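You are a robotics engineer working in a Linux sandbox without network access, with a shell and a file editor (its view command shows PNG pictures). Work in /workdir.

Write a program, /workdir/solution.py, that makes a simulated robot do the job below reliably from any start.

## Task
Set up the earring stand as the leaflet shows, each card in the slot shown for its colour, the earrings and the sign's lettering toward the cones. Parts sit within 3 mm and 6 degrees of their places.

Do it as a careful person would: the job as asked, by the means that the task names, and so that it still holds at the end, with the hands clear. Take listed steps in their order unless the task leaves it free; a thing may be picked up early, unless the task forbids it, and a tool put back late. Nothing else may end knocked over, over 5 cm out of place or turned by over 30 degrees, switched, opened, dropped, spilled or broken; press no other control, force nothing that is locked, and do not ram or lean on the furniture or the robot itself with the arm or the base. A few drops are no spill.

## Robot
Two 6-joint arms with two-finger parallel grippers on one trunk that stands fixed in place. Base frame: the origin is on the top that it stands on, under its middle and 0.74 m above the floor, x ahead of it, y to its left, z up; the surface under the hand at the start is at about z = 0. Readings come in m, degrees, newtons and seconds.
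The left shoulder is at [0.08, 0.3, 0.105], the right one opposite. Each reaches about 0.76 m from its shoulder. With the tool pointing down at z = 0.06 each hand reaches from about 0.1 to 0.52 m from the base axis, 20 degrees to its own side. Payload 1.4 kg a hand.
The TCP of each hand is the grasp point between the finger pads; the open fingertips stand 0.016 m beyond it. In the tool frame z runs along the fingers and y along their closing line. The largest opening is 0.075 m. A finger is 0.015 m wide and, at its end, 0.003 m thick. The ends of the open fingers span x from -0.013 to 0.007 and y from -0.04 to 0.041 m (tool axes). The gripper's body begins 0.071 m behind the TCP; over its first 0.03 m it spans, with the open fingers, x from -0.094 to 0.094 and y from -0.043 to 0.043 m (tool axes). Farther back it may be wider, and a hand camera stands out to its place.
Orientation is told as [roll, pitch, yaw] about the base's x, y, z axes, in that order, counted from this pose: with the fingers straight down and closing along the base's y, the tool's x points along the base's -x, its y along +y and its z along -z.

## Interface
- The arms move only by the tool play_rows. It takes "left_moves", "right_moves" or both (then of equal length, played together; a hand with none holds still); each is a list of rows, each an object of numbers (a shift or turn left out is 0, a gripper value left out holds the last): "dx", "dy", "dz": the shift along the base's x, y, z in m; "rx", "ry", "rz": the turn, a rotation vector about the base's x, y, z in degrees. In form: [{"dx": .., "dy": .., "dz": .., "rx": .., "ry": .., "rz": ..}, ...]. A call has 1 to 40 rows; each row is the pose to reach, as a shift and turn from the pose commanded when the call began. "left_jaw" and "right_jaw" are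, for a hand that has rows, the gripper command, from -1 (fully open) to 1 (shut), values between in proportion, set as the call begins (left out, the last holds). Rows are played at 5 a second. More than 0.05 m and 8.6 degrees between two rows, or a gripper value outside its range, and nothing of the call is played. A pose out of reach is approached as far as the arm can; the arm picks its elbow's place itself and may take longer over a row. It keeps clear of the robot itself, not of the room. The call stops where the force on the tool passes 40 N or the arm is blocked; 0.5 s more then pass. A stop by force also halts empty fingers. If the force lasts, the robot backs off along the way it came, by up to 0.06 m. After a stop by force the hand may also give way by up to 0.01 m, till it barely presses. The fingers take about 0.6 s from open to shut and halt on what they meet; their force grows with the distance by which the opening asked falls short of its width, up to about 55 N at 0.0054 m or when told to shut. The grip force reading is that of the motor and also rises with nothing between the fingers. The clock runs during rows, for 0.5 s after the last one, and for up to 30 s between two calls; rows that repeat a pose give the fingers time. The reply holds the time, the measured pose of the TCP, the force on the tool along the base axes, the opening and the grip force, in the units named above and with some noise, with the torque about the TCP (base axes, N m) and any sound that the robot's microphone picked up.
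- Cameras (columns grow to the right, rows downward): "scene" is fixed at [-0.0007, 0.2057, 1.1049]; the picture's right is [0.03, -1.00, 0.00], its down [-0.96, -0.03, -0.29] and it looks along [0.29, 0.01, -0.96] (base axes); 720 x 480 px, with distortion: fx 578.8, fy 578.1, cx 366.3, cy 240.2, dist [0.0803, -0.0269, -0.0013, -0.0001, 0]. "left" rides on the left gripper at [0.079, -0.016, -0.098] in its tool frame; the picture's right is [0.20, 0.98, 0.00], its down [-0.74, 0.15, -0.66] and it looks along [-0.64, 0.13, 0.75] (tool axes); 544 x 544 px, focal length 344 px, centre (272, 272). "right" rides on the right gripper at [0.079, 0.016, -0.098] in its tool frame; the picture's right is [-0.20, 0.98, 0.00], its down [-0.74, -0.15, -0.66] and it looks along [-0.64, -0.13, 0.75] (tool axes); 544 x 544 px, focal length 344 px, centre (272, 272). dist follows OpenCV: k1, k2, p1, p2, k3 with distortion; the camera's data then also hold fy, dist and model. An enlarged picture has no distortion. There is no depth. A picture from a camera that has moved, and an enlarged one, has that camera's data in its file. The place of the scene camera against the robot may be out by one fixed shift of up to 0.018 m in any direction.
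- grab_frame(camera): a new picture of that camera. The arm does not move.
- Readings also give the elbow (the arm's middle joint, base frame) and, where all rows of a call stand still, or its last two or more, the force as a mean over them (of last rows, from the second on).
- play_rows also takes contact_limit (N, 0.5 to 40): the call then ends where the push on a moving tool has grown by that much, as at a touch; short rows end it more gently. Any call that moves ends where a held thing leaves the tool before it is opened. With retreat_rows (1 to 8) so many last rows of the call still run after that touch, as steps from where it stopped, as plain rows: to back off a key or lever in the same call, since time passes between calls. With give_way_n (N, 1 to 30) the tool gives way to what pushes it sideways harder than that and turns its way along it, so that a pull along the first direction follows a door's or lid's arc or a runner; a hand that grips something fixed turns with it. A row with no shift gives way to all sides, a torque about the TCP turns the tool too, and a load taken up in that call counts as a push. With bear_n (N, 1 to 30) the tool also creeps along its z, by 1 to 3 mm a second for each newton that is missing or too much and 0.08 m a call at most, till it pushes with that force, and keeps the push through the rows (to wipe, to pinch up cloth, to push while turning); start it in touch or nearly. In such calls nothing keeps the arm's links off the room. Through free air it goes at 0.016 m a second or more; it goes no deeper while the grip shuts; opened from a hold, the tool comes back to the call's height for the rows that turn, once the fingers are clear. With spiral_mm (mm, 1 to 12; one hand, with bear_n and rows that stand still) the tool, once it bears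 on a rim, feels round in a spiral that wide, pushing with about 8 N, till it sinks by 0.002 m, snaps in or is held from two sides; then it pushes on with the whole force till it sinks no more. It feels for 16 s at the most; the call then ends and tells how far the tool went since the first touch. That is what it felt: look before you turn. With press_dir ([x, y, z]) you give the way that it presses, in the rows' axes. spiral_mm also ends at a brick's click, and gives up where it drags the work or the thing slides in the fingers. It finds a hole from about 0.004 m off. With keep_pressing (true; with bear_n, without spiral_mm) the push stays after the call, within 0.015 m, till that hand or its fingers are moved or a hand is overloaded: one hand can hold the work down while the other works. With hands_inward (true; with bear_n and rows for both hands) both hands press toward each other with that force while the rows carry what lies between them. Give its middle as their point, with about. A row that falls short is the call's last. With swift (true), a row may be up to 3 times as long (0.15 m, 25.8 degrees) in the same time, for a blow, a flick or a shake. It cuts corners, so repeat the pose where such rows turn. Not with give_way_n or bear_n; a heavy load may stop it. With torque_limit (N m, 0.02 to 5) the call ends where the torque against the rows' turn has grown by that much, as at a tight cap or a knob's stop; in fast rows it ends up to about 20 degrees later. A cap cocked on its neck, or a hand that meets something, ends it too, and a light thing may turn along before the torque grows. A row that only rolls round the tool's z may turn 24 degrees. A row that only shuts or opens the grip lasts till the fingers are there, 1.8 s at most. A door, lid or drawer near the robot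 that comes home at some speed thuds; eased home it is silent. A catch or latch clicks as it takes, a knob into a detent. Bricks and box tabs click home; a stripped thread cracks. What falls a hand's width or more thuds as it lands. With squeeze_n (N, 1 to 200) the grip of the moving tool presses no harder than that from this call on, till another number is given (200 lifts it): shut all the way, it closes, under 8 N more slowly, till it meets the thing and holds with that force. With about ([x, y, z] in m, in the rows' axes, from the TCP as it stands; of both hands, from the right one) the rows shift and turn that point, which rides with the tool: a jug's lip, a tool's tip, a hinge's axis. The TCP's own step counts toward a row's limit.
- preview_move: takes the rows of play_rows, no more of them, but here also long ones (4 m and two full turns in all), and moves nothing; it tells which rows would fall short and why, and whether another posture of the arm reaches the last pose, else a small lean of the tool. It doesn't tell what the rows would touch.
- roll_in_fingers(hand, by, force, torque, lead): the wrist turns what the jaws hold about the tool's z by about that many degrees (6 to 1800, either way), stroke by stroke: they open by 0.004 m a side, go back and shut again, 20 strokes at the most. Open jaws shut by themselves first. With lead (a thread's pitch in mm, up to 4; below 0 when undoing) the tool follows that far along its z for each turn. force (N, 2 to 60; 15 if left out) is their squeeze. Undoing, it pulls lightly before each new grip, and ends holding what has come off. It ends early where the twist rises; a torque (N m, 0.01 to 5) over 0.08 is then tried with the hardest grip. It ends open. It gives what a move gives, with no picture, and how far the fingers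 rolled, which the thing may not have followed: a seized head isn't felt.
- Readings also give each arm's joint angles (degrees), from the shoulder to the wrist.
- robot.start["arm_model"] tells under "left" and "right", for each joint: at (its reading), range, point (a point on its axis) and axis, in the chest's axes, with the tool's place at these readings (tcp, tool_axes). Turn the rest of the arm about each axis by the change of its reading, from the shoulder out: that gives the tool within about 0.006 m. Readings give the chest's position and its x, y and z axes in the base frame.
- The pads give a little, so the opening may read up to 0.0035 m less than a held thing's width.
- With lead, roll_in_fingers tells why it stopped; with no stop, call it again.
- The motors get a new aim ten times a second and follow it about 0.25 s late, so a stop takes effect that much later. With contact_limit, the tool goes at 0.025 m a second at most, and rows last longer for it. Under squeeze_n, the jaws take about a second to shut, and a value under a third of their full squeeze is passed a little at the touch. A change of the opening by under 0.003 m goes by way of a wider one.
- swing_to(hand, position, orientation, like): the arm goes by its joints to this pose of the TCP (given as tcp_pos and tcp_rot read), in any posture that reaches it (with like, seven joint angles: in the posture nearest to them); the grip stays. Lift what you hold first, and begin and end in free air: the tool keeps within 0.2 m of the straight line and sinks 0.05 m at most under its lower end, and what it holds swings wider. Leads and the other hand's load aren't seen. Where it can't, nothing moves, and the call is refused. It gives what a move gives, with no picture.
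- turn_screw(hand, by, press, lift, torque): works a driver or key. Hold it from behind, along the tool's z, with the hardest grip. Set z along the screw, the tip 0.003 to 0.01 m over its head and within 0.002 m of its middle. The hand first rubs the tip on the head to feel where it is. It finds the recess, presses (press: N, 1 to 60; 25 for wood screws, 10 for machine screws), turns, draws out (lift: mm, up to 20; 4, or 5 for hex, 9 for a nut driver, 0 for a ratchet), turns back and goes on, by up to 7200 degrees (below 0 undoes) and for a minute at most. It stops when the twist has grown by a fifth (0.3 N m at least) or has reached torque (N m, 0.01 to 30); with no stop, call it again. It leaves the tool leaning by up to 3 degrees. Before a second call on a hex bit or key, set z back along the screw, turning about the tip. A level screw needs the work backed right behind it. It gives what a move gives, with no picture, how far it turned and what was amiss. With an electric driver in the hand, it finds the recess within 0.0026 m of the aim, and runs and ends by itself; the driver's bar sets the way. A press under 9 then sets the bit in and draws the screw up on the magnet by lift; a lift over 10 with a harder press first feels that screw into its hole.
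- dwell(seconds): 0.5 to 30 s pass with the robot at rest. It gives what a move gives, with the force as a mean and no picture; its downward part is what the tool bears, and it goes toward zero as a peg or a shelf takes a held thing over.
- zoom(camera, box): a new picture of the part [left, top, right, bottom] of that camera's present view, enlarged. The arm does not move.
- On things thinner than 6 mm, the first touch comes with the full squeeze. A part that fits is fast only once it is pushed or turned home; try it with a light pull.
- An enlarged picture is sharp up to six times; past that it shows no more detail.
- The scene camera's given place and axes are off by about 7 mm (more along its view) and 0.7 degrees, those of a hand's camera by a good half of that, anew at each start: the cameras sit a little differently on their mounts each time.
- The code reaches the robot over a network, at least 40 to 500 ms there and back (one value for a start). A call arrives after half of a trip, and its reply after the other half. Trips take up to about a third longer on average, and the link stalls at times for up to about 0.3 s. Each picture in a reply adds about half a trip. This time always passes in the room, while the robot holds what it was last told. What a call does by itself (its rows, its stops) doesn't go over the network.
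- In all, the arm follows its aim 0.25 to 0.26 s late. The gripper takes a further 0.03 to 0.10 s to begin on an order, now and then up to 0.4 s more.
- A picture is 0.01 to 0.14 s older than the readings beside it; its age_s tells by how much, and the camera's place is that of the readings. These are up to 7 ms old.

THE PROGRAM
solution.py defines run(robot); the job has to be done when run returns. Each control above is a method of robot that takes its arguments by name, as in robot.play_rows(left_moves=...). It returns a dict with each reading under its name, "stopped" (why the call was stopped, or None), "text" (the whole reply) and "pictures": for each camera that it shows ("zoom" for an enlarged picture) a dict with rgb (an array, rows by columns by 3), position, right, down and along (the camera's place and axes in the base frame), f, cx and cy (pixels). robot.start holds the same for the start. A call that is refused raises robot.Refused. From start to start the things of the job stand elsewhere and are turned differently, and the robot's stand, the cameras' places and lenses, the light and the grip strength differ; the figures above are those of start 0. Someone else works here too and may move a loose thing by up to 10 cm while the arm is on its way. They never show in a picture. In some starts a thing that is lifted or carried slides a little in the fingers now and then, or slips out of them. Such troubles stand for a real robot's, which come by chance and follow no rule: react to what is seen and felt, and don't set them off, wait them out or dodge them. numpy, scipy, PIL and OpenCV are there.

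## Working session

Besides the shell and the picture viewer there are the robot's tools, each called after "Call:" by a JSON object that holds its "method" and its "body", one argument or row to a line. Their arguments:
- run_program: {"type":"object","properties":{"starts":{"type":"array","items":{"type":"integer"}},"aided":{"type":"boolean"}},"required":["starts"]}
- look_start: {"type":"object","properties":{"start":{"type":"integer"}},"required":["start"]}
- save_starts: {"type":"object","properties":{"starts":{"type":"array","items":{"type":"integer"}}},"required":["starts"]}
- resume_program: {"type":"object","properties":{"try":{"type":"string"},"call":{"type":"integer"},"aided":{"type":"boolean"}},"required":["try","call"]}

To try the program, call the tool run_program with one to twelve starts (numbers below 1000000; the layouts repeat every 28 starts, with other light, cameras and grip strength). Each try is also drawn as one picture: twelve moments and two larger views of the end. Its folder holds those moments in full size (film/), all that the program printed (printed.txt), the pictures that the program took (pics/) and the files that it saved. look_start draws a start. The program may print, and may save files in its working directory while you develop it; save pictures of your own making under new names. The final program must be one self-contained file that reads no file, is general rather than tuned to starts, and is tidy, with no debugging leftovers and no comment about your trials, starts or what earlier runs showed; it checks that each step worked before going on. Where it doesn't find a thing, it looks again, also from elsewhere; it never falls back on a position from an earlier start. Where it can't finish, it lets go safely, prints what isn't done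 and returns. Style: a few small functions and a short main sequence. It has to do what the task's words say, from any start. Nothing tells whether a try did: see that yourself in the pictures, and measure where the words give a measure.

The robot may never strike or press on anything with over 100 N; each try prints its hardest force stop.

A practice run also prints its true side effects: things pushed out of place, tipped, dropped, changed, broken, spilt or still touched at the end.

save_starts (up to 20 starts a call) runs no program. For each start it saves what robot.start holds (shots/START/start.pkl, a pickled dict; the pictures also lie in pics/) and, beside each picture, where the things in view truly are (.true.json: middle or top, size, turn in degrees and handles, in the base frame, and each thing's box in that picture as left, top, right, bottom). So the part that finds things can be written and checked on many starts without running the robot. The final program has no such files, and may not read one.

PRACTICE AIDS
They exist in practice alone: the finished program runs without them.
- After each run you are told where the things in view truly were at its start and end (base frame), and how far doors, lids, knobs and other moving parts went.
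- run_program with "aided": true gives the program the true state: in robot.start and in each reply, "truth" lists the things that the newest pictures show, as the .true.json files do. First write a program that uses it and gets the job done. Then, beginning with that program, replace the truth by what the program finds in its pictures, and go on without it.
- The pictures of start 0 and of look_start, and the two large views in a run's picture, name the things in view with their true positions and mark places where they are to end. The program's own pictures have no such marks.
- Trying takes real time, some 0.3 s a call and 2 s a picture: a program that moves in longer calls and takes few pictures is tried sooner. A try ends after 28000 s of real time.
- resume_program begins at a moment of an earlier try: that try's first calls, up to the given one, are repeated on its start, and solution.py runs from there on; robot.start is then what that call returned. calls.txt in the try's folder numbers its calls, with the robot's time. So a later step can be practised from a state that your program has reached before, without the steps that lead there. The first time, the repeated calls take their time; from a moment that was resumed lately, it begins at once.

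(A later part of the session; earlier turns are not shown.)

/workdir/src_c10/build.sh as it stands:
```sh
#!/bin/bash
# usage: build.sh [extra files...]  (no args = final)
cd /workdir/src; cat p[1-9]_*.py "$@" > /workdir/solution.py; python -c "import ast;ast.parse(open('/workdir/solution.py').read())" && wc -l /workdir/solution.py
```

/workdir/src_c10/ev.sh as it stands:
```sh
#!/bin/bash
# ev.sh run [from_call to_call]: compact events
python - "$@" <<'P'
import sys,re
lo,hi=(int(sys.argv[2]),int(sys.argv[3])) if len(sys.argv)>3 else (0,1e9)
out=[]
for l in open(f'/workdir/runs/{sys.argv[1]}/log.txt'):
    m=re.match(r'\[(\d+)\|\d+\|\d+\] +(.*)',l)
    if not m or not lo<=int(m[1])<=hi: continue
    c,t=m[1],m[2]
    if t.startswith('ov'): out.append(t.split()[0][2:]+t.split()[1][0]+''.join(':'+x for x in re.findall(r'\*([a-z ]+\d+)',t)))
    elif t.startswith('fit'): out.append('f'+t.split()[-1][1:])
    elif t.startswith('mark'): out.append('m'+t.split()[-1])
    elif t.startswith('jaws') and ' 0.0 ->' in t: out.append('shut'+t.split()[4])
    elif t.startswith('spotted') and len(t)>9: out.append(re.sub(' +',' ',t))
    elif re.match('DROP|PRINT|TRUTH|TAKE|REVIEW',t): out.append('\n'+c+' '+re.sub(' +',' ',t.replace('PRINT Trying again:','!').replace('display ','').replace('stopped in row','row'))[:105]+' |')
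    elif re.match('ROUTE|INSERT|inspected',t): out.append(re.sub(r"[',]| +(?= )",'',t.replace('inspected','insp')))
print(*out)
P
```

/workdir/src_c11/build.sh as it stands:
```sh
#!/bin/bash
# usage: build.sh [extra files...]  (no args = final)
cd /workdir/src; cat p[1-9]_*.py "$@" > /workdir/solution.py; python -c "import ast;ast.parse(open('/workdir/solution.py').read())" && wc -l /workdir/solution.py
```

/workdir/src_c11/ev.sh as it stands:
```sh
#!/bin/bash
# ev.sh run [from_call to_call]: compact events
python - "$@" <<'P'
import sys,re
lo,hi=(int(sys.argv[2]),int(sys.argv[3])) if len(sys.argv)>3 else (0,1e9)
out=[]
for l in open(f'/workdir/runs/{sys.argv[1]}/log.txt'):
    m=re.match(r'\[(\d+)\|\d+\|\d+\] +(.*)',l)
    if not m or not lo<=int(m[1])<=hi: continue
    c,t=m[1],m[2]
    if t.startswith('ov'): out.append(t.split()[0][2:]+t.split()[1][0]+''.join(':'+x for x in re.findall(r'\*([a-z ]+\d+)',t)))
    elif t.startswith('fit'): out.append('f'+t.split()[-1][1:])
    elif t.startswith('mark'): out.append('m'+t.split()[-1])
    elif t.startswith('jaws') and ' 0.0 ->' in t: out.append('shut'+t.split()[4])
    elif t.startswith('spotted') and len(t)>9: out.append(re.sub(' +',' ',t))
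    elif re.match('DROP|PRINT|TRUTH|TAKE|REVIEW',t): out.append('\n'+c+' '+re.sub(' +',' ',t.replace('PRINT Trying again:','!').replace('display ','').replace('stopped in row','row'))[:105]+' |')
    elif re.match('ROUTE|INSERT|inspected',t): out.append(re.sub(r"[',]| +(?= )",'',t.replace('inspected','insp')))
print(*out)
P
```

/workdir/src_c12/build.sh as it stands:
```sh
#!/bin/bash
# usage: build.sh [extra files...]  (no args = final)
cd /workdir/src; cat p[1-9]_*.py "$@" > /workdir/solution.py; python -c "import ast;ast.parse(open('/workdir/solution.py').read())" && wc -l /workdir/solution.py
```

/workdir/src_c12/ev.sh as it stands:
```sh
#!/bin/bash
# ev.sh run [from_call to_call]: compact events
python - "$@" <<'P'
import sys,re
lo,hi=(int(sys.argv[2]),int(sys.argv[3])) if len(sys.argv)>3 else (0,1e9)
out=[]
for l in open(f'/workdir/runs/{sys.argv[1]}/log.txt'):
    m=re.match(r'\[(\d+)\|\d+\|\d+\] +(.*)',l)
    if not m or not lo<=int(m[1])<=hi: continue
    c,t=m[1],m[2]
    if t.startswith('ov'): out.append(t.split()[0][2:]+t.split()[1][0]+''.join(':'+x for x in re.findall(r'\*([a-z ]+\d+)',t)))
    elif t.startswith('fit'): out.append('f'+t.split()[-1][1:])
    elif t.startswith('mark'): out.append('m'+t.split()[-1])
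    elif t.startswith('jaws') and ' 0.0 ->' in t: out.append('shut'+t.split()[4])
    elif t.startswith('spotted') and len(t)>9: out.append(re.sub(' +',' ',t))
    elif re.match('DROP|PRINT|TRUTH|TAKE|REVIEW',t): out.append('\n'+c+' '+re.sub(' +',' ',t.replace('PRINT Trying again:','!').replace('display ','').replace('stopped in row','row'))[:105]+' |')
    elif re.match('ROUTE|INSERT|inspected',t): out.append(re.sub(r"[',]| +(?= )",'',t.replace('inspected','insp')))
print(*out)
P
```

Call:
{"method": "run_program", "body": {
  "starts": [266,271,262,273,264,276,277,278,279,255],
  "aided": true
}}

```text
start 266: the program ran to its end; ended at 960 s after 511 calls; force stops 0; side effects: none; picture: runs/031_start266/film.png
truly, at the start (base frame, m): slate plinth middle [0.319, 0.054, 0.018], turned -90.0 degrees; stepped side middle [0.447, 0.43, 0.112], turned 0.0 degrees; slotted rail middle [0.238, 0.4, 0.022], turned -84.0 degrees; ring cone middle [0.16, -0.152, 0.027], turned 93.0 degrees; stepped side middle [0.447, 0.286, 0.112], turned 0.0 degrees; slotted rail middle [0.148, 0.296, 0.013], turned 86.0 degrees; ring cone middle [0.516, -0.186, 0.01], turned -111.0 degrees; red display card middle [0.408, -0.288, 0.044], turned -90.0 degrees; white display card middle [0.328, -0.344, 0.044], turned -90.0 degrees; green display card middle [0.408, -0.176, 0.044], turned -90.0 degrees; pink display card middle [0.328, -0.232, 0.044], turned -90.0 degrees; yellow display card middle [0.328, -0.288, 0.044], turned -90.0 degrees; blue display card middle [0.408, -0.344, 0.044], turned -90.0 degrees; orange display card middle [0.328, -0.176, 0.044], turned -90.0 degrees; black display card middle [0.408, -0.232, 0.044], turned -90.0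 degrees; earring sign middle [0.377, 0.355, 0.033], turned -90.0 degrees
truly, at the end (base frame, m): slate plinth middle [0.319, 0.054, 0.018], turned -90.0 degrees; stepped side middle [0.341, 0.174, 0.107], turned -90.0 degrees; slotted rail middle [0.303, 0.054, 0.06], turned 90.0 degrees; ring cone middle [0.253, -0.003, 0.049], turned 156.0 degrees; stepped side middle [0.342, -0.066, 0.107], turned -90.0 degrees; slotted rail middle [0.351, 0.055, 0.11], turned 90.0 degrees; ring cone middle [0.252, 0.109, 0.049], turned 167.0 degrees; red display card middle [0.298, 0.138, 0.093], turned -90.0 degrees; white display card middle [0.298, 0.082, 0.093], turned -90.0 degrees; green display card middle [0.298, 0.026, 0.093], turned -90.0 degrees; pink display card middle [0.298, -0.029, 0.093], turned -90.0 degrees; yellow display card middle [0.346, 0.139, 0.143], turned -90.0 degrees; blue display card middle [0.346, 0.083, 0.143], turned -90.0 degrees; orange display card middle [0.346, 0.026, 0.143], turned -90.0 degrees; black display card middle [0.346, -0.029, 0.143], turned -90.0 degrees; earring sign middle [0.389, 0.054, 0.203], turned -90.0 degrees
Trying again: the cone isn't where it was
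The stand is set up.

start 271: the program ran to its end; ended at 1222 s after 628 calls; force stops 0; side effects: none; picture: runs/031_start271/film.png
truly, at the start (base frame, m): slate plinth middle [0.304, 0.24, 0.018], turned -90.0 degrees; stepped side middle [0.447, 0.63, 0.112], turned 0.0 degrees; slotted rail middle [0.309, 0.555, 0.022], turned -90.0 degrees; ring cone middle [0.462, -0.139, 0.036], turned 97.0 degrees; stepped side middle [0.447, 0.486, 0.112], turned 0.0 degrees; slotted rail middle [0.151, 0.471, 0.019], turned 32.0 degrees; ring cone middle [0.168, 0.123, 0.027], turned -53.0 degrees; red display card middle [0.408, -0.088, 0.044], turned -90.0 degrees; white display card middle [0.328, -0.144, 0.044], turned -90.0 degrees; green display card middle [0.408, 0.024, 0.044], turned -90.0 degrees; pink display card middle [0.328, -0.032, 0.044], turned -90.0 degrees; yellow display card middle [0.328, -0.088, 0.044], turned -90.0 degrees; blue display card middle [0.408, -0.144, 0.044], turned -90.0 degrees; orange display card middle [0.328, 0.024, 0.044], turned -90.0 degrees; black display card middle [0.408, -0.032, 0.044], turned -90.0 degrees; earring sign middle [0.377, 0.555, 0.033], turned -90.0 degrees
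truly, at the end (base frame, m): slate plinth middle [0.304, 0.24, 0.018], turned -90.0 degrees; stepped side middle [0.327, 0.12, 0.107], turned -90.0 degrees; slotted rail middle [0.336, 0.24, 0.11], turned 90.0 degrees; ring cone middle [0.238, 0.296, 0.049], turned 80.0 degrees; stepped side middle [0.327, 0.36, 0.107], turned -90.0 degrees; slotted rail middle [0.288, 0.241, 0.06], turned 90.0 degrees; ring cone middle [0.238, 0.185, 0.049], turned -105.0 degrees; red display card middle [0.284, 0.324, 0.093], turned -90.0 degrees; white display card middle [0.284, 0.268, 0.093], turned -90.0 degrees; green display card middle [0.284, 0.212, 0.093], turned -90.0 degrees; pink display card middle [0.284, 0.157, 0.093], turned -90.0 degrees; yellow display card middle [0.332, 0.325, 0.143], turned -90.0 degrees; blue display card middle [0.332, 0.268, 0.143], turned -90.0 degrees; orange display card middle [0.331, 0.212, 0.143], turned -90.0 degrees; black display card middle [0.331, 0.157, 0.143], turned -90.0 degrees; earring sign middle [0.375, 0.24, 0.203], turned -90.0 degrees
The stand is set up.

start 262: the program ran to its end; ended at 1548 s after 693 calls; force stops 0; side effects: none; picture: runs/031_start262/film.png
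truly, at the start (base frame, m): slate plinth middle [0.344, 0.003, 0.018], turned -5.0 degrees; stepped side middle [0.444, 0.437, 0.112], turned -1.0 degrees; slotted rail middle [0.557, 0.41, 0.013], turned 97.0 degrees; ring cone middle [0.257, -0.288, 0.036], turned -132.0 degrees; stepped side middle [0.441, 0.293, 0.112], turned -1.0 degrees; slotted rail middle [0.256, 0.292, 0.022], turned 65.0 degrees; ring cone middle [0.524, -0.265, 0.027], turned -86.0 degrees; red display card middle [0.408, -0.288, 0.044], turned -90.0 degrees; white display card middle [0.328, -0.344, 0.044], turned -90.0 degrees; green display card middle [0.408, -0.176, 0.044], turned -90.0 degrees; pink display card middle [0.328, -0.232, 0.044], turned -90.0 degrees; yellow display card middle [0.328, -0.288, 0.044], turned -90.0 degrees; blue display card middle [0.408, -0.344, 0.044], turned -90.0 degrees; black display card middle [0.408, -0.232, 0.044], turned -90.0 degrees; earring sign middle [0.372, 0.363, 0.033], turned -91.0 degrees; card board middle [0.339, -0.26, 0.012], turned -90.0 degrees
truly, at the end (base frame, m): slate plinth middle [0.344, 0.003, 0.018], turned -5.0 degrees; stepped side middle [0.466, 0.015, 0.107], turned -5.0 degrees; slotted rail middle [0.347, 0.035, 0.11], turned -5.0 degrees; ring cone middle [0.282, -0.058, 0.049], turned 110.0 degrees; stepped side middle [0.226, 0.036, 0.107], turned -5.0 degrees; slotted rail middle [0.343, -0.013, 0.06], turned -5.0 degrees; ring cone middle [0.394, -0.068, 0.049], turned 106.0 degrees; red display card middle [0.259, -0.01, 0.093], turned -5.0 degrees; white display card middle [0.314, -0.015, 0.093], turned -5.0 degrees; green display card middle [0.37, -0.02, 0.093], turned -5.0 degrees; pink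 display card middle [0.427, -0.026, 0.093], turned -5.0 degrees; yellow display card middle [0.263, 0.037, 0.143], turned -5.0 degrees; blue display card middle [0.318, 0.033, 0.143], turned -5.0 degrees; orange display card middle [0.374, 0.027, 0.143], turned -5.0 degrees; black display card middle [0.429, 0.023, 0.143], turned -5.0 degrees; earring sign middle [0.35, 0.073, 0.203], turned -5.0 degrees
Trying again: the side isn't where it was
Trying again: the pink card didn't go in
Trying again: the cone isn't where it was
The stand is set up.

start 273: the program ran to its end; ended at 991 s after 585 calls; force stops 0; side effects: none; picture: runs/031_start273/film.png
truly, at the start (base frame, m): slate plinth middle [0.247, 0.05, 0.018], turned 21.0 degrees; stepped side middle [0.447, 0.43, 0.112], turned 0.0 degrees; slotted rail middle [0.309, 0.355, 0.022], turned -90.0 degrees; ring cone middle [0.29, -0.205, 0.036], turned 134.0 degrees; stepped side middle [0.447, 0.286, 0.112], turned 0.0 degrees; slotted rail middle [0.211, 0.426, 0.022], turned -75.0 degrees; ring cone middle [0.273, -0.276, 0.036], turned -77.0 degrees; red display card middle [0.408, -0.288, 0.044], turned -90.0 degrees; white display card middle [0.328, -0.344, 0.044], turned -90.0 degrees; green display card middle [0.408, -0.176, 0.044], turned -90.0 degrees; pink display card middle [0.328, -0.232, 0.044], turned -90.0 degrees; yellow display card middle [0.328, -0.288, 0.044], turned -90.0 degrees; blue display card middle [0.408, -0.344, 0.044], turned -90.0 degrees; orange display card middle [0.328, -0.176, 0.044], turned -90.0 degrees; black display card middle [0.408, -0.232, 0.044], turned -90.0 degrees; earring sign middle [0.377, 0.355, 0.033], turned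 -90.0 degrees
truly, at the end (base frame, m): slate plinth middle [0.247, 0.05, 0.018], turned 21.0 degrees; stepped side middle [0.126, 0.029, 0.107], turned 21.0 degrees; slotted rail middle [0.236, 0.081, 0.11], turned -159.0 degrees; ring cone middle [0.322, 0.009, 0.049], turned 8.0 degrees; stepped side middle [0.351, 0.114, 0.107], turned 21.0 degrees; slotted rail middle [0.252, 0.035, 0.06], turned -159.0 degrees; ring cone middle [0.218, -0.031, 0.049], turned -137.0 degrees; red display card middle [0.176, 0.001, 0.093], turned 21.0 degrees; white display card middle [0.227, 0.021, 0.093], turned 21.0 degrees; green display card middle [0.28, 0.041, 0.093], turned 21.0 degrees; pink display card middle [0.332, 0.061, 0.093], turned 21.0 degrees; yellow display card middle [0.158, 0.046, 0.143], turned 21.0 degrees; blue display card middle [0.211, 0.067, 0.143], turned 21.0 degrees; orange display card middle [0.263, 0.086, 0.143], turned 21.0 degrees; black display card middle [0.316, 0.106, 0.143], turned 21.0 degrees; earring sign middle [0.221, 0.116, 0.203], turned 21.0 degrees
The stand is set up.

start 264: the program ran to its end; ended at 946 s after 511 calls; force stops 0; side effects: none; picture: runs/031_start264/film.png
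truly, at the start (base frame, m): slate plinth middle [0.302, 0.131, 0.018], turned -93.0 degrees; stepped side middle [0.438, 0.518, 0.112], turned 1.0 degrees; slotted rail middle [0.301, 0.44, 0.022], turned -89.0 degrees; ring cone middle [0.14, 0.124, 0.027], turned -93.0 degrees; stepped side middle [0.441, 0.374, 0.112], turned 1.0 degrees; slotted rail middle [0.183, 0.488, 0.02], turned -63.0 degrees; ring cone middle [0.484, -0.063, 0.027], turned 59.0 degrees; red display card middle [0.408, -0.188, 0.044], turned -90.0 degrees; white display card middle [0.328, -0.244, 0.044], turned -90.0 degrees; green display card middle [0.408, -0.076, 0.044], turned -90.0 degrees; pink display card middle [0.328, -0.132, 0.044], turned -90.0 degrees; yellow display card middle [0.328, -0.188, 0.044], turned -90.0 degrees; blue display card middle [0.408, -0.244, 0.044], turned -90.0 degrees; orange display card middle [0.328, -0.076, 0.044], turned -90.0 degrees; black display card middle [0.408, -0.132, 0.044], turned -90.0 degrees; earring sign middle [0.369, 0.441, 0.033], turned -89.0 degrees
truly, at the end (base frame, m): slate plinth middle [0.302, 0.131, 0.018], turned -93.0 degrees; stepped side middle [0.318, 0.01, 0.107], turned -93.0 degrees; slotted rail middle [0.334, 0.13, 0.11], turned 87.0 degrees; ring cone middle [0.239, 0.191, 0.049], turned 145.0 degrees; stepped side middle [0.331, 0.25, 0.107], turned -93.0 degrees; slotted rail middle [0.286, 0.132, 0.06], turned 87.0 degrees; ring cone middle [0.233, 0.078, 0.049], turned 44.0 degrees; red display card middle [0.286, 0.217, 0.093], turned -93.0 degrees; white display card middle [0.283, 0.161, 0.093], turned -93.0 degrees; green display card middle [0.28, 0.105, 0.093], turned -93.0 degrees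; pink display card middle [0.277, 0.049, 0.093], turned -93.0 degrees; yellow display card middle [0.333, 0.213, 0.143], turned -93.0 degrees; blue display card middle [0.33, 0.158, 0.143], turned -93.0 degrees; orange display card middle [0.328, 0.101, 0.143], turned -93.0 degrees; black display card middle [0.325, 0.046, 0.143], turned -93.0 degrees; earring sign middle [0.373, 0.127, 0.203], turned -93.0 degrees
The stand is set up.

start 276: the program ran to its end; ended at 1305 s after 697 calls; force stops 0; side effects: none; picture: runs/031_start276/film.png
truly, at the start (base frame, m): slate plinth middle [0.291, 0.247, 0.018], turned -91.0 degrees; stepped side middle [0.459, 0.641, 0.112], turned -1.0 degrees; slotted rail middle [0.063, 0.493, 0.013], turned 114.0 degrees; ring cone middle [0.225, -0.011, 0.036], turned 54.0 degrees; stepped side middle [0.456, 0.497, 0.112], turned -1.0 degrees; slotted rail middle [0.251, 0.571, 0.022], turned -91.0 degrees; ring cone middle [0.276, -0.026, 0.036], turned -110.0 degrees; red display card middle [0.417, -0.094, 0.044], turned -93.0 degrees; white display card middle [0.334, -0.146, 0.044], turned -93.0 degrees; green display card middle [0.423, 0.018, 0.044], turned -93.0 degrees; pink display card middle [0.34, -0.034, 0.044], turned -93.0 degrees; yellow display card middle [0.337, -0.09, 0.044], turned -93.0 degrees; blue display card middle [0.414, -0.15, 0.044], turned -93.0 degrees; orange display card middle [0.343, 0.022, 0.044], turned -93.0 degrees; black display card middle [0.42, -0.038, 0.044], turned -93.0 degrees; earring sign middle [0.387, 0.567, 0.033], turned -91.0 degrees
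truly, at the end (base frame, m): slate plinth middle [0.291, 0.247, 0.018], turned -91.0 degrees; stepped side middle [0.31, 0.126, 0.107], turned -91.0 degrees; slotted rail middle [0.275, 0.248, 0.06], turned 89.0 degrees; ring cone middle [0.226, 0.304, 0.049], turned 107.0 degrees; stepped side middle [0.316, 0.366, 0.107], turned -91.0 degrees; slotted rail middle [0.323, 0.246, 0.11], turned 89.0 degrees; ring cone middle [0.223, 0.193, 0.049], turned 67.0 degrees; red display card middle [0.273, 0.331, 0.093], turned -91.0 degrees; white display card middle [0.271, 0.276, 0.093], turned -91.0 degrees; green display card middle [0.27, 0.22, 0.093], turned -91.0 degrees; pink display card middle [0.269, 0.163, 0.093], turned -92.0 degrees; yellow display card middle [0.321, 0.329, 0.143], turned -91.0 degrees; blue display card middle [0.319, 0.274, 0.143], turned -91.0 degrees; orange display card middle [0.318, 0.217, 0.143], turned -91.0 degrees; black display card middle [0.316, 0.162, 0.143], turned -91.0 degrees; earring sign middle [0.361, 0.245, 0.203], turned -91.0 degrees
Trying again: the white card didn't go in
The stand is set up.

start 277: the program ran to its end; ended at 2197 s after 1023 calls; force stops 0; side effects: none; picture: runs/031_start277/film.png
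truly, at the start (base frame, m): slate plinth middle [0.348, 0.078, 0.018], turned 172.0 degrees; stepped side middle [0.447, 0.43, 0.112], turned 0.0 degrees; slotted rail middle [0.56, 0.427, 0.013], turned -89.0 degrees; ring cone middle [0.421, -0.09, 0.027], turned 35.0 degrees; stepped side middle [0.447, 0.286, 0.112], turned 0.0 degrees; slotted rail middle [0.315, 0.43, 0.022], turned 75.0 degrees; ring cone middle [0.215, -0.143, 0.036], turned 163.0 degrees; red display card middle [0.408, -0.288, 0.044], turned -90.0 degrees; white display card middle [0.328, -0.344, 0.044], turned -90.0 degrees; green display card middle [0.408, -0.176, 0.044], turned -90.0 degrees; pink display card middle [0.328, -0.232, 0.044], turned -90.0 degrees; yellow display card middle [0.328, -0.288, 0.044], turned -90.0 degrees; blue display card middle [0.408, -0.344, 0.044], turned -90.0 degrees; orange display card middle [0.328, -0.176, 0.044], turned -90.0 degrees; black display card middle [0.408, -0.232, 0.044], turned -90.0 degrees; earring sign middle [0.377, 0.355, 0.033], turned -90.0 degrees
truly, at the end (base frame, m): slate plinth middle [0.348, 0.078, 0.018], turned 172.0 degrees; stepped side middle [0.226, 0.073, 0.107], turned 172.0 degrees; slotted rail middle [0.343, 0.046, 0.11], turned 172.0 degrees; ring cone middle [0.302, 0.152, 0.049], turned -74.0 degrees; stepped side middle [0.464, 0.038, 0.107], turned 172.0 degrees; slotted rail middle [0.35, 0.094, 0.06], turned -8.0 degrees; ring cone middle [0.413, 0.135, 0.049], turned -152.0 degrees; red display card middle [0.434, 0.086, 0.093], turned 172.0 degrees; white display card middle [0.378, 0.094, 0.093], turned 172.0 degrees; green display card middle [0.323, 0.102, 0.093], turned 172.0 degrees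; pink display card middle [0.268, 0.11, 0.093], turned 172.0 degrees; yellow display card middle [0.428, 0.038, 0.143], turned 172.0 degrees; blue display card middle [0.372, 0.047, 0.143], turned 172.0 degrees; orange display card middle [0.316, 0.055, 0.143], turned 172.0 degrees; black display card middle [0.262, 0.063, 0.143], turned 172.0 degrees; earring sign middle [0.338, 0.008, 0.203], turned 172.0 degrees
Trying again: the rail isn't where it was
Trying again: the yellow card didn't go in
Trying again: the goal is out of reach
Trying again: the yellow card doesn't sit in its place
Trying again: no way to its place was found for the yellow card
Trying again: the hand missed the yellow card
Trying again: the yellow card isn't where it was
Trying again: the yellow card isn't where it was
The stand is set up.

start 278: the program ran to its end; ended at 1424 s after 713 calls; force stops 0; side effects: none; picture: runs/031_start278/film.png
truly, at the start (base frame, m): slate plinth middle [0.262, 0.116, 0.018], turned -18.0 degrees; stepped side middle [0.447, 0.534, 0.112], turned 0.0 degrees; slotted rail middle [0.538, 0.547, 0.013], turned 86.0 degrees; ring cone middle [0.273, -0.161, 0.036], turned -127.0 degrees; stepped side middle [0.448, 0.39, 0.112], turned 0.0 degrees; slotted rail middle [0.28, 0.402, 0.022], turned -79.0 degrees; ring cone middle [0.284, -0.235, 0.036], turned 16.0 degrees; red display card middle [0.408, -0.188, 0.044], turned -90.0 degrees; white display card middle [0.328, -0.244, 0.044], turned -90.0 degrees; green display card middle [0.408, -0.076, 0.044], turned -90.0 degrees; pink display card middle [0.328, -0.132, 0.044], turned -90.0 degrees; yellow display card middle [0.328, -0.188, 0.044], turned -90.0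 degrees; blue display card middle [0.408, -0.244, 0.044], turned -90.0 degrees; orange display card middle [0.328, -0.076, 0.044], turned -90.0 degrees; black display card middle [0.408, -0.132, 0.044], turned -90.0 degrees; earring sign middle [0.378, 0.459, 0.033], turned -90.0 degrees
truly, at the end (base frame, m): slate plinth middle [0.262, 0.116, 0.018], turned -18.0 degrees; stepped side middle [0.155, 0.175, 0.107], turned -18.0 degrees; slotted rail middle [0.257, 0.101, 0.06], turned -18.0 degrees; ring cone middle [0.294, 0.036, 0.049], turned 174.0 degrees; stepped side middle [0.383, 0.1, 0.107], turned -18.0 degrees; slotted rail middle [0.272, 0.147, 0.11], turned 162.0 degrees; ring cone middle [0.188, 0.071, 0.049], turned 91.0 degrees; red display card middle [0.176, 0.124, 0.093], turned -18.0 degrees; white display card middle [0.229, 0.106, 0.093], turned -18.0 degrees; green display card middle [0.281, 0.088, 0.093], turned -18.0 degrees; pink display card middle [0.336, 0.069, 0.093], turned -18.0 degrees; yellow display card middle [0.19, 0.169, 0.143], turned -18.0 degrees; blue display card middle [0.244, 0.151, 0.143], turned -18.0 degrees; orange display card middle [0.297, 0.134, 0.143], turned -18.0 degrees; black display card middle [0.351, 0.116, 0.143], turned -18.0 degrees; earring sign middle [0.284, 0.183, 0.203], turned -18.0 degrees
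Trying again: the blue card isn't where it was
Trying again: the blue card isn't where it was
Trying again: the blue card isn't where it was
The stand is set up.

start 279: the program ran to its end; ended at 1203 s after 617 calls; force stops 0; side effects: none; picture: runs/031_start279/film.png
truly, at the start (base frame, m): slate plinth middle [0.298, 0.23, 0.018], turned -92.0 degrees; stepped side middle [0.394, 0.682, 0.112], turned 16.0 degrees; slotted rail middle [0.281, 0.572, 0.022], turned -74.0 degrees; ring cone middle [0.248, -0.161, 0.036], turned -177.0 degrees; stepped side middle [0.433, 0.543, 0.112], turned 16.0 degrees; slotted rail middle [0.124, 0.543, 0.019], turned 43.0 degrees; ring cone middle [0.134, -0.146, 0.027], turned -53.0 degrees; red display card middle [0.408, -0.088, 0.044], turned -90.0 degrees; white display card middle [0.328, -0.144, 0.044], turned -90.0 degrees; green display card middle [0.408, 0.024, 0.044], turned -90.0 degrees; pink display card middle [0.328, -0.032, 0.044], turned -90.0 degrees; yellow display card middle [0.328, -0.088, 0.044], turned -90.0 degrees; blue display card middle [0.408, -0.144, 0.044], turned -90.0 degrees; orange display card middle [0.328, 0.024, 0.044], turned -90.0 degrees; black display card middle [0.408, -0.032, 0.044], turned -90.0 degrees; earring sign middle [0.347, 0.59, 0.033], turned -74.0 degrees
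truly, at the end (base frame, m): slate plinth middle [0.298, 0.23, 0.018], turned -92.0 degrees; stepped side middle [0.316, 0.109, 0.107], turned -92.0 degrees; slotted rail middle [0.33, 0.229, 0.11], turned 88.0 degrees; ring cone middle [0.234, 0.288, 0.049], turned 9.0 degrees; stepped side middle [0.324, 0.349, 0.107], turned -92.0 degrees; slotted rail middle [0.282, 0.231, 0.06], turned -92.0 degrees; ring cone middle [0.23, 0.176, 0.049], turned 163.0 degrees; red display card middle [0.28, 0.315, 0.093], turned -92.0 degrees; white display card middle [0.279, 0.259, 0.093], turned -92.0 degrees; green display card middle [0.276, 0.203, 0.093], turned -92.0 degrees; pink display card middle [0.275, 0.147, 0.093], turned -92.0 degrees; yellow display card middle [0.328, 0.313, 0.143], turned -92.0 degrees; blue display card middle [0.326, 0.258, 0.143], turned -92.0 degrees; orange display card middle [0.324, 0.202, 0.143], turned -92.0 degrees; black display card middle [0.322, 0.145, 0.143], turned -92.0 degrees; earring sign middle [0.369, 0.228, 0.203], turned -92.0 degrees
Trying again: the white card isn't where it was
The stand is set up.

start 255: the program ran to its end; ended at 1444 s after 786 calls; force stops 0; side effects: none; picture: runs/031_start255/film.png
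truly, at the start (base frame, m): slate plinth middle [0.338, 0.247, 0.018], turned 12.0 degrees; stepped side middle [0.45, 0.62, 0.112], turned 0.0 degrees; slotted rail middle [0.327, 0.574, 0.022], turned -93.0 degrees; ring cone middle [0.277, -0.271, 0.011], turned -79.0 degrees; stepped side middle [0.45, 0.476, 0.112], turned 0.0 degrees; slotted rail middle [0.159, 0.469, 0.019], turned -3.0 degrees; ring cone middle [0.393, -0.218, 0.027], turned -144.0 degrees; red display card middle [0.408, -0.088, 0.044], turned -90.0 degrees; white display card middle [0.328, -0.144, 0.044], turned -90.0 degrees; green display card middle [0.408, 0.024, 0.044], turned -90.0 degrees; pink display card middle [0.328, -0.032, 0.044], turned -90.0 degrees; yellow display card middle [0.328, -0.088, 0.044], turned -90.0 degrees; blue display card middle [0.408, -0.144, 0.044], turned -90.0 degrees; orange display card middle [0.328, 0.024, 0.044], turned -90.0 degrees; black display card middle [0.408, -0.032, 0.044], turned -90.0 degrees; earring sign middle [0.38, 0.545, 0.033], turned -90.0 degrees
truly, at the end (base frame, m): slate plinth middle [0.338, 0.247, 0.018], turned 12.0 degrees; stepped side middle [0.451, 0.294, 0.107], turned 12.0 degrees; slotted rail middle [0.342, 0.231, 0.06], turned -168.0 degrees; ring cone middle [0.407, 0.194, 0.049], turned 144.0 degrees; stepped side middle [0.216, 0.244, 0.107], turned 12.0 degrees; slotted rail middle [0.332, 0.278, 0.11], turned 12.0 degrees; ring cone middle [0.297, 0.171, 0.049], turned -57.0 degrees; red display card middle [0.261, 0.21, 0.093], turned 13.0 degrees; white display card middle [0.316, 0.221, 0.093], turned 12.0 degrees; green display card middle [0.37, 0.232, 0.093], turned 12.0 degrees; pink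 display card middle [0.425, 0.245, 0.093], turned 12.0 degrees; yellow display card middle [0.251, 0.256, 0.143], turned 12.0 degrees; blue display card middle [0.305, 0.267, 0.143], turned 12.0 degrees; orange display card middle [0.36, 0.28, 0.143], turned 12.0 degrees; black display card middle [0.414, 0.291, 0.143], turned 12.0 degrees; earring sign middle [0.324, 0.316, 0.203], turned 12.0 degrees
Trying again: the left arm was stopped: stopped in row 9 (left hand): the held thing left the tool; the commanded pose is now the measured one
Trying again: the rail doesn't sit in its place
Trying again: the left arm was stopped: stopped in row 10 (left hand): the held thing left the tool; the commanded pose is now the measured one
Trying again: the sign isn't where it was
Trying again: the cone isn't where it was
The stand is set up.
```

```bash
cd /workdir; src/build.sh; for d in runs/031_*; do echo "${d: -3} str=$(grep -c STRAIGHTEN $d/log.txt) set:$(grep ' SET ' $d/log.txt | sed -E 's/.*\(([0-9]+)\/.*/\1/' | tr -d '\n' | cut -c1-30) $(grep 'LEAN review' $d/log.txt | tail -1 | sed -E 's/.*review //')"; done; src/ev.sh 031_start277 230 720 | cut -c1-260 | head -70
```

```text
2369 /workdir/solution.py
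255 str=7 set:600111122111110 yel 3.6/-1.5(3/-1.9) blu 2.2/-1.0(2/-2.4) ora 2.1/-0.9(2/-1.1) bla 3.3/-1.3(3/-1.6) red 0.1/-0.2(0/-1.0) whi 0.7/-1.0(1/-1.7) gre 1.8/-1.2(2/-2.1) pin 1.3/-1.2(1/-0.8) rails 0.3 0.4
262 str=7 set:111212010010010 yel 0.1/-0.3(1/-2.0) blu 0.9/-0.5(1/-1.2) ora 2.7/-1.2(2/-2.3) bla 0.6/-0.3(1/-1.5) red 0.4/-0.2(0/-1.2) whi 0.4/-0.6(1/-1.3) gre 0.3/-0.5(0/-1.4) pin 1.7/-1.8(3/-2.5) rails 0.3 0.2
264 str=3 set:00111000041 yel 3.5/-2.0(4/-2.1) blu 3.0/-1.7(3/-2.3) ora 2.3/-1.1(1/-1.3) bla 3.1/-1.1(3/-1.4) red 1.0/-1.1(1/-1.3) whi 1.6/-1.7(2/-1.3) gre 1.5/-0.9(1/-1.4) pin -0.5/-1.7(1/-1.5) rails 0.1 0.2
266 str=1 set:100110121 yel 2.5/-0.9(2/-1.8) blu 0.9/-0.2(1/-1.8) ora 0.9/-0.4(1/-1.8) bla 2.1/-0.9(2/-1.8) red 2.5/-0.9(1/-1.8) whi 1.0/-1.2(1/-1.8) gre 1.7/-1.1(2/-1.8) pin 1.1/-1.8(2/-1.8) rails 0.2 0.5
271 str=7 set:605011150111101 yel 0.4/-0.5(1/-0.8) blu 2.0/-0.6(2/-0.8) ora 2.0/-0.5(2/-1.8) bla 2.1/-0.3(2/-1.8) red 1.1/-0.5(1/-0.8) whi 0.4/-0.9(1/-0.8) gre 0.3/-0.1(1/-0.8) pin 0.3/-0.7(1/-0.8) rails 0.3 0.6
273 str=9 set:00010010100112111 yel 1.5/-0.7(1/-0.6) blu 0.5/-0.4(1/-0.0) ora 0.7/-0.5(1/-0.9) bla 0.8/-0.5(1/-1.2) red 2.1/-1.1(2/-1.1) whi 0.5/-1.0(1/-0.7) gre 1.8/-1.4(1/-1.0) pin -0.2/-0.7(1/-1.0) rails 0.2 0.2
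276 str=9 set:50011112111200110 yel 0.4/-0.5(1/-0.2) blu 0.2/-0.4(0/-1.3) ora 0.6/-0.5(1/-1.3) bla 2.1/-1.1(2/-2.3) red 0.3/-0.1(1/-0.3) whi 1.7/-1.1(2/-1.3) gre 1.3/-0.7(1/-1.3) pin -0.1/-0.7(0/-1.3) rails 0.3 0.2
277 str=8 set:1111223301011100 yel 0.7/-1.1(1/-0.3) blu 1.7/-1.6(1/-1.4) ora 0.8/-1.3(0/-1.6) bla 1.9/-2.5(2/-2.0) red 1.1/-1.2(1/-0.7) whi -0.2/-1.3(1/-0.8) gre -0.5/-0.8(1/-1.1) pin 0.4/-0.7(0/-1.4) rails 0.0 -0.6
278 str=7 set:001113101131001 yel 0.4/0.1(1/-0.6) blu 1.5/-0.6(1/-1.1) ora 0.6/-0.1(0/-0.9) bla 0.9/-0.6(1/-1.3) red 1.5/-0.6(0/0.2) whi 0.3/-0.5(1/-0.5) gre 1.6/-0.8(1/-1.6) pin 2.3/-2.0(3/-2.6) rails 0.6 0.7
279 str=7 set:211610161111201 yel 1.2/-1.0(1/-1.7) blu 1.4/-0.8(2/-1.8) ora 2.9/-1.2(2/-1.8) bla 2.7/-1.2(2/-1.8) red 1.2/-1.1(2/-1.8) whi 0.2/-1.1(0/-0.8) gre 1.6/-1.1(2/-1.8) pin 0.4/-0.8(1/-0.9) rails 0.8 0.3
84l:rail89 85s 
235 TRUTH slotted rail [0.34, 0.045, 0.117] 172.0 0 [0.104, 0.13] | 
235 TRUTH slotted rail [0.35, 0.092, 0.06] -8.0 0 [0.047, 0.073] | 86l:rail85 87l:rail82 ROUTE yellow card [right] 5.1 
240 TAKE yellow card right at [ 0. 0. 62.] z [-0.7 0. -0.7] x [ 0.7 -0. -0.7] | 88r:yell79 shut1.2 89r:yell100 INSERT yellow card 90r:yell93 91s:plin79 92r:yell88 93s:plin84 
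262 TRUTH slotted rail [0.344, 0.045, 0.117] 172.0 0 [0.104, 0.13] | 
262 TRUTH slotted rail [0.352, 0.092, 0.06] -8.0 0 [0.047, 0.073] | 94r:yell77 95s:plin76:yell86 
272 TRUTH slotted rail [0.344, 0.046, 0.117] 172.0 0 [0.104, 0.13] | 96r:yell81 97s:plin86:yell84 
282 TRUTH slotted rail [0.345, 0.046, 0.117] 172.0 0 [0.104, 0.13] | 98r:yell86 99s:plin89:yell86 
292 ! the yellow card didn't go in | 
293 TRUTH slotted rail [0.344, 0.046, 0.11] 172.0 0 [0.097, 0.123] | 
293 TRUTH slotted rail [0.351, 0.093, 0.06] -8.0 0 [0.047, 0.073] | 100r:yell93 
295 TRUTH slotted rail [0.333, 0.003, 0.153] 164.0 26 [0.103, 0.204] | 
295 TRUTH slotted rail [0.353, 0.082, 0.079] -6.0 16 [0.056, 0.103] | 101s:plin24 
297 TRUTH slate plinth [0.348, 0.078, 0.018] 172.0 0 [0.0, 0.036] | 102l:plin76 insp plinth True [332.2 82. 19.4] yaw 172 up 1.00 ROUTE yellow card [right] 6.6 INSERT yellow card 103r:yell95 104s:plin58 
302 ! the goal is out of reach | 105r:yell100 106s:plin27 107l:plin67 108l:plin87 insp plinth True [332. 81.7 19.5] yaw 173 up 1.00 ROUTE yellow card [right left] 11.9 
312 TAKE yellow card left at [ -0. -10.6 58.8] z [ 0. 1. -0.3] x [0. 0.3 1. ] | 109l:yell85 shut47.0 INSERT yellow card 110l:yell89 111s 112l:yell94 113s:plin77 114l:yell97 115l:yell21 116l:yell36 117l:yell28 118l:yell37 
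342 ! the yellow card doesn't sit in its place | 119s:plin84 120l 121l 122l 123l 124r 125r 126r 127r 128s 
365 PRINT LOOSEN | 129l 130l 131l 132l 133r 134r 135r 136r 137s 
388 PRINT LOOSEN | 138l 139l 140l 141l 142r 143r 144r 145r 146s 
409 TRUTH yellow card [0.421, 0.004, 0.027] 172.0 90 [0.022, 0.031] | 147r:yell17 insp yellow card False [412. 40.5 143.2] yaw 172 up 1.00 148r:yell65 149l:yell8 insp yellow card False [409. 34.3 141.5] yaw 174 up 0.99 150r:yell20 insp yellow card False [410.7
423 TAKE blue card right at [ 0. 0. 62.] z [-0.5 0. -0.9] x [ 0.9 -0. -0.5] | 153r:blue90 shut0.7 154r:blue89 INSERT blue card 155r:blue100 156s:plin94 157r:blue100 158s:plin84 159r:blue97 160s:plin76:blue91 161r:blue97 162s:plin74:blue95 163r:blue95 164r:blue
466 TAKE orange card right at [ 0. 0. 62.] z [-0.5 0. -0.9] x [ 0.9 -0. -0.5] | 165r:oran99 shut0.4 166r:oran98 INSERT orange card 167r:oran86 168s 169r:oran100 170s 171r:oran91 172r:oran91 ROUTE black card [right left] 18.5 ROUTE yellow card None inf 
492 TAKE black card right at [-16. 0. 62.] z [ 0.5 0. -0.9] x [-0.9 0. -0.5] | 173r:blac100 shut0.9 174r:blac79 
502 TAKE black card left at [22. 0. 57.] z [-1. 0. -0.] x [ 0. -0. -1.] | 175l:blac84 shut1.0 INSERT black card 176l:blac98 177s:plin100 178l:blac51 179s:plin81 180l:blac98 181s:plin78 182l:blac97 183l:blac98 ROUTE yellow card None inf 
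535 PRINT DRAG yellow card [410.9 16.2 27. ] yaw 173 up 0.00 | shut0.0 184r:yell93 
541 PRINT DRAGGED to [326.1 -68.7 9.8] | 
541 ! no way to its place was found for the yellow card | 
546 TRUTH yellow card [0.416, -0.024, 0.027] 169.0 90 [0.022, 0.031] | 185s f.98 spotted yellow card [400.1 -27.3 26.1] yaw -10 up 0.00 186r:yell100:leaf100 187s:plin67 188l:plin98 insp plinth True [336.6 88.6 19.5] yaw 173 up 1.00 189l 190l 191l 192l 193r 194
575 TAKE yellow card right at [ 0. 7.8 63.8] z [-0. -0.7 -0.7] x [-0. -0.7 0.7] | 198r:yell94 199r:yell92 shut10.3 
582 ! the hand missed the yellow card | 200s:plin80 201r:yell96 insp yellow card True [405.7 -14.5 21.7] yaw -10 up 0.01 202s f.85 spotted yellow card [400.5 -26.6 25.7] yaw -10 up 0.00 203r:yell81:leaf98 f.99 spotted yellow card [406.4 -12.5 27. ] yaw -10 up 
596 TAKE yellow card right at [ -0. -14.5 -6.5] z [0. 0.7 0.7] x [ 0. 0.7 -0.7] | 205r:yell80 206r:yell53 
602 ! the yellow card isn't where it was | 207s:plin75 208l:plin73 insp plinth True [336.6 88.7 19.5] yaw 173 up 1.00 209r:yell100 insp yellow card True [406.4 -12.6 26.6] yaw -10 up 0.00 ROUTE yellow card [right left] 52.7 
612 TAKE yellow card right at [ -0. -14.5 -6.5] z [0. 0.7 0.7] x [ 0. 0.7 -0.7] | 210r:yell80 211r:yell55 shut47.1 
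621 TRUTH yellow card [0.416, -0.024, 0.032] 170.0 90 [0.027, 0.037] | 212r:yell53 213r:yell53 m0.00 m0.00 m0.00 m0.00 
624 TRUTH yellow card [0.246, -0.425, 0.134] -177.0 47 [0.095, 0.174] | 214s:yell99 m0.00 m-0.30 m0.00 m-0.30 
627 TRUTH yellow card [0.22, -0.352, 0.085] 0.0 57 [0.054, 0.116] | 215s:yell97 m0.20 m0.00 m0.54 m0.00 ROUTE yellow card [right left right left] 23.1 
630 TAKE yellow card left at [22. 0. 9.] z [0.3 0. 1. ] x [-1. -0. 0.3] | 
633 TRUTH yellow card [0.15, 0.007, 0.167] -171.0 117 [0.14, 0.193] | 216l:yell14 
634 ! the yellow card isn't where it was | 217r:yell88 218s:plin80 ROUTE yellow card [right left right left] 23.2 
641 TAKE yellow card left at [22. 0. 9.] z [-0.9 0. -0.5] x [-0.5 0. 0.9] | 219l:yell80 shut0.7 
650 TAKE yellow card right at [-16. 0. 2.] z [1. 0. 0.] x [-0. -0. 1.] | 220r:yell80 shut0.6 
661 TAKE yellow card left at [ 0. 0. 62.] z [-0.5 0. -0.9] x [ 0.9 -0. -0.5] | 221l:yell86 shut0.8 INSERT yellow card 
673 TRUTH yellow card [0.42, 0.052, 0.181] 173.0 2 [0.148, 0.214] | 222l:yell94 223s 
676 TRUTH yellow card [0.423, 0.038, 0.161] 172.0 1 [0.128, 0.193] | 224l:yell95 225s 
682 TRUTH yellow card [0.427, 0.037, 0.143] 171.0 0 [0.111, 0.175] | 226l:yell97 
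689 TRUTH yellow card [0.427, 0.038, 0.143] 171.0 1 [0.111, 0.175] | 227l:yell60 228l:yell92 ROUTE red card [right left] 12.6 
693 TAKE red card right at [ 0. 0. 62.] z [-0.5 0. -0.9] x [ 0.9 -0. -0.5] | 229r:red 97 shut0.4 230r:red 92 
701 TAKE red card left at [ -0. -10.6 58.8] z [ 0. 1. -0.3] x [0. 0.3 1. ] | 231l:red 84 shut47.3 INSERT red card 232l:red 92 233s:plin88 234l:red 65 235s
```

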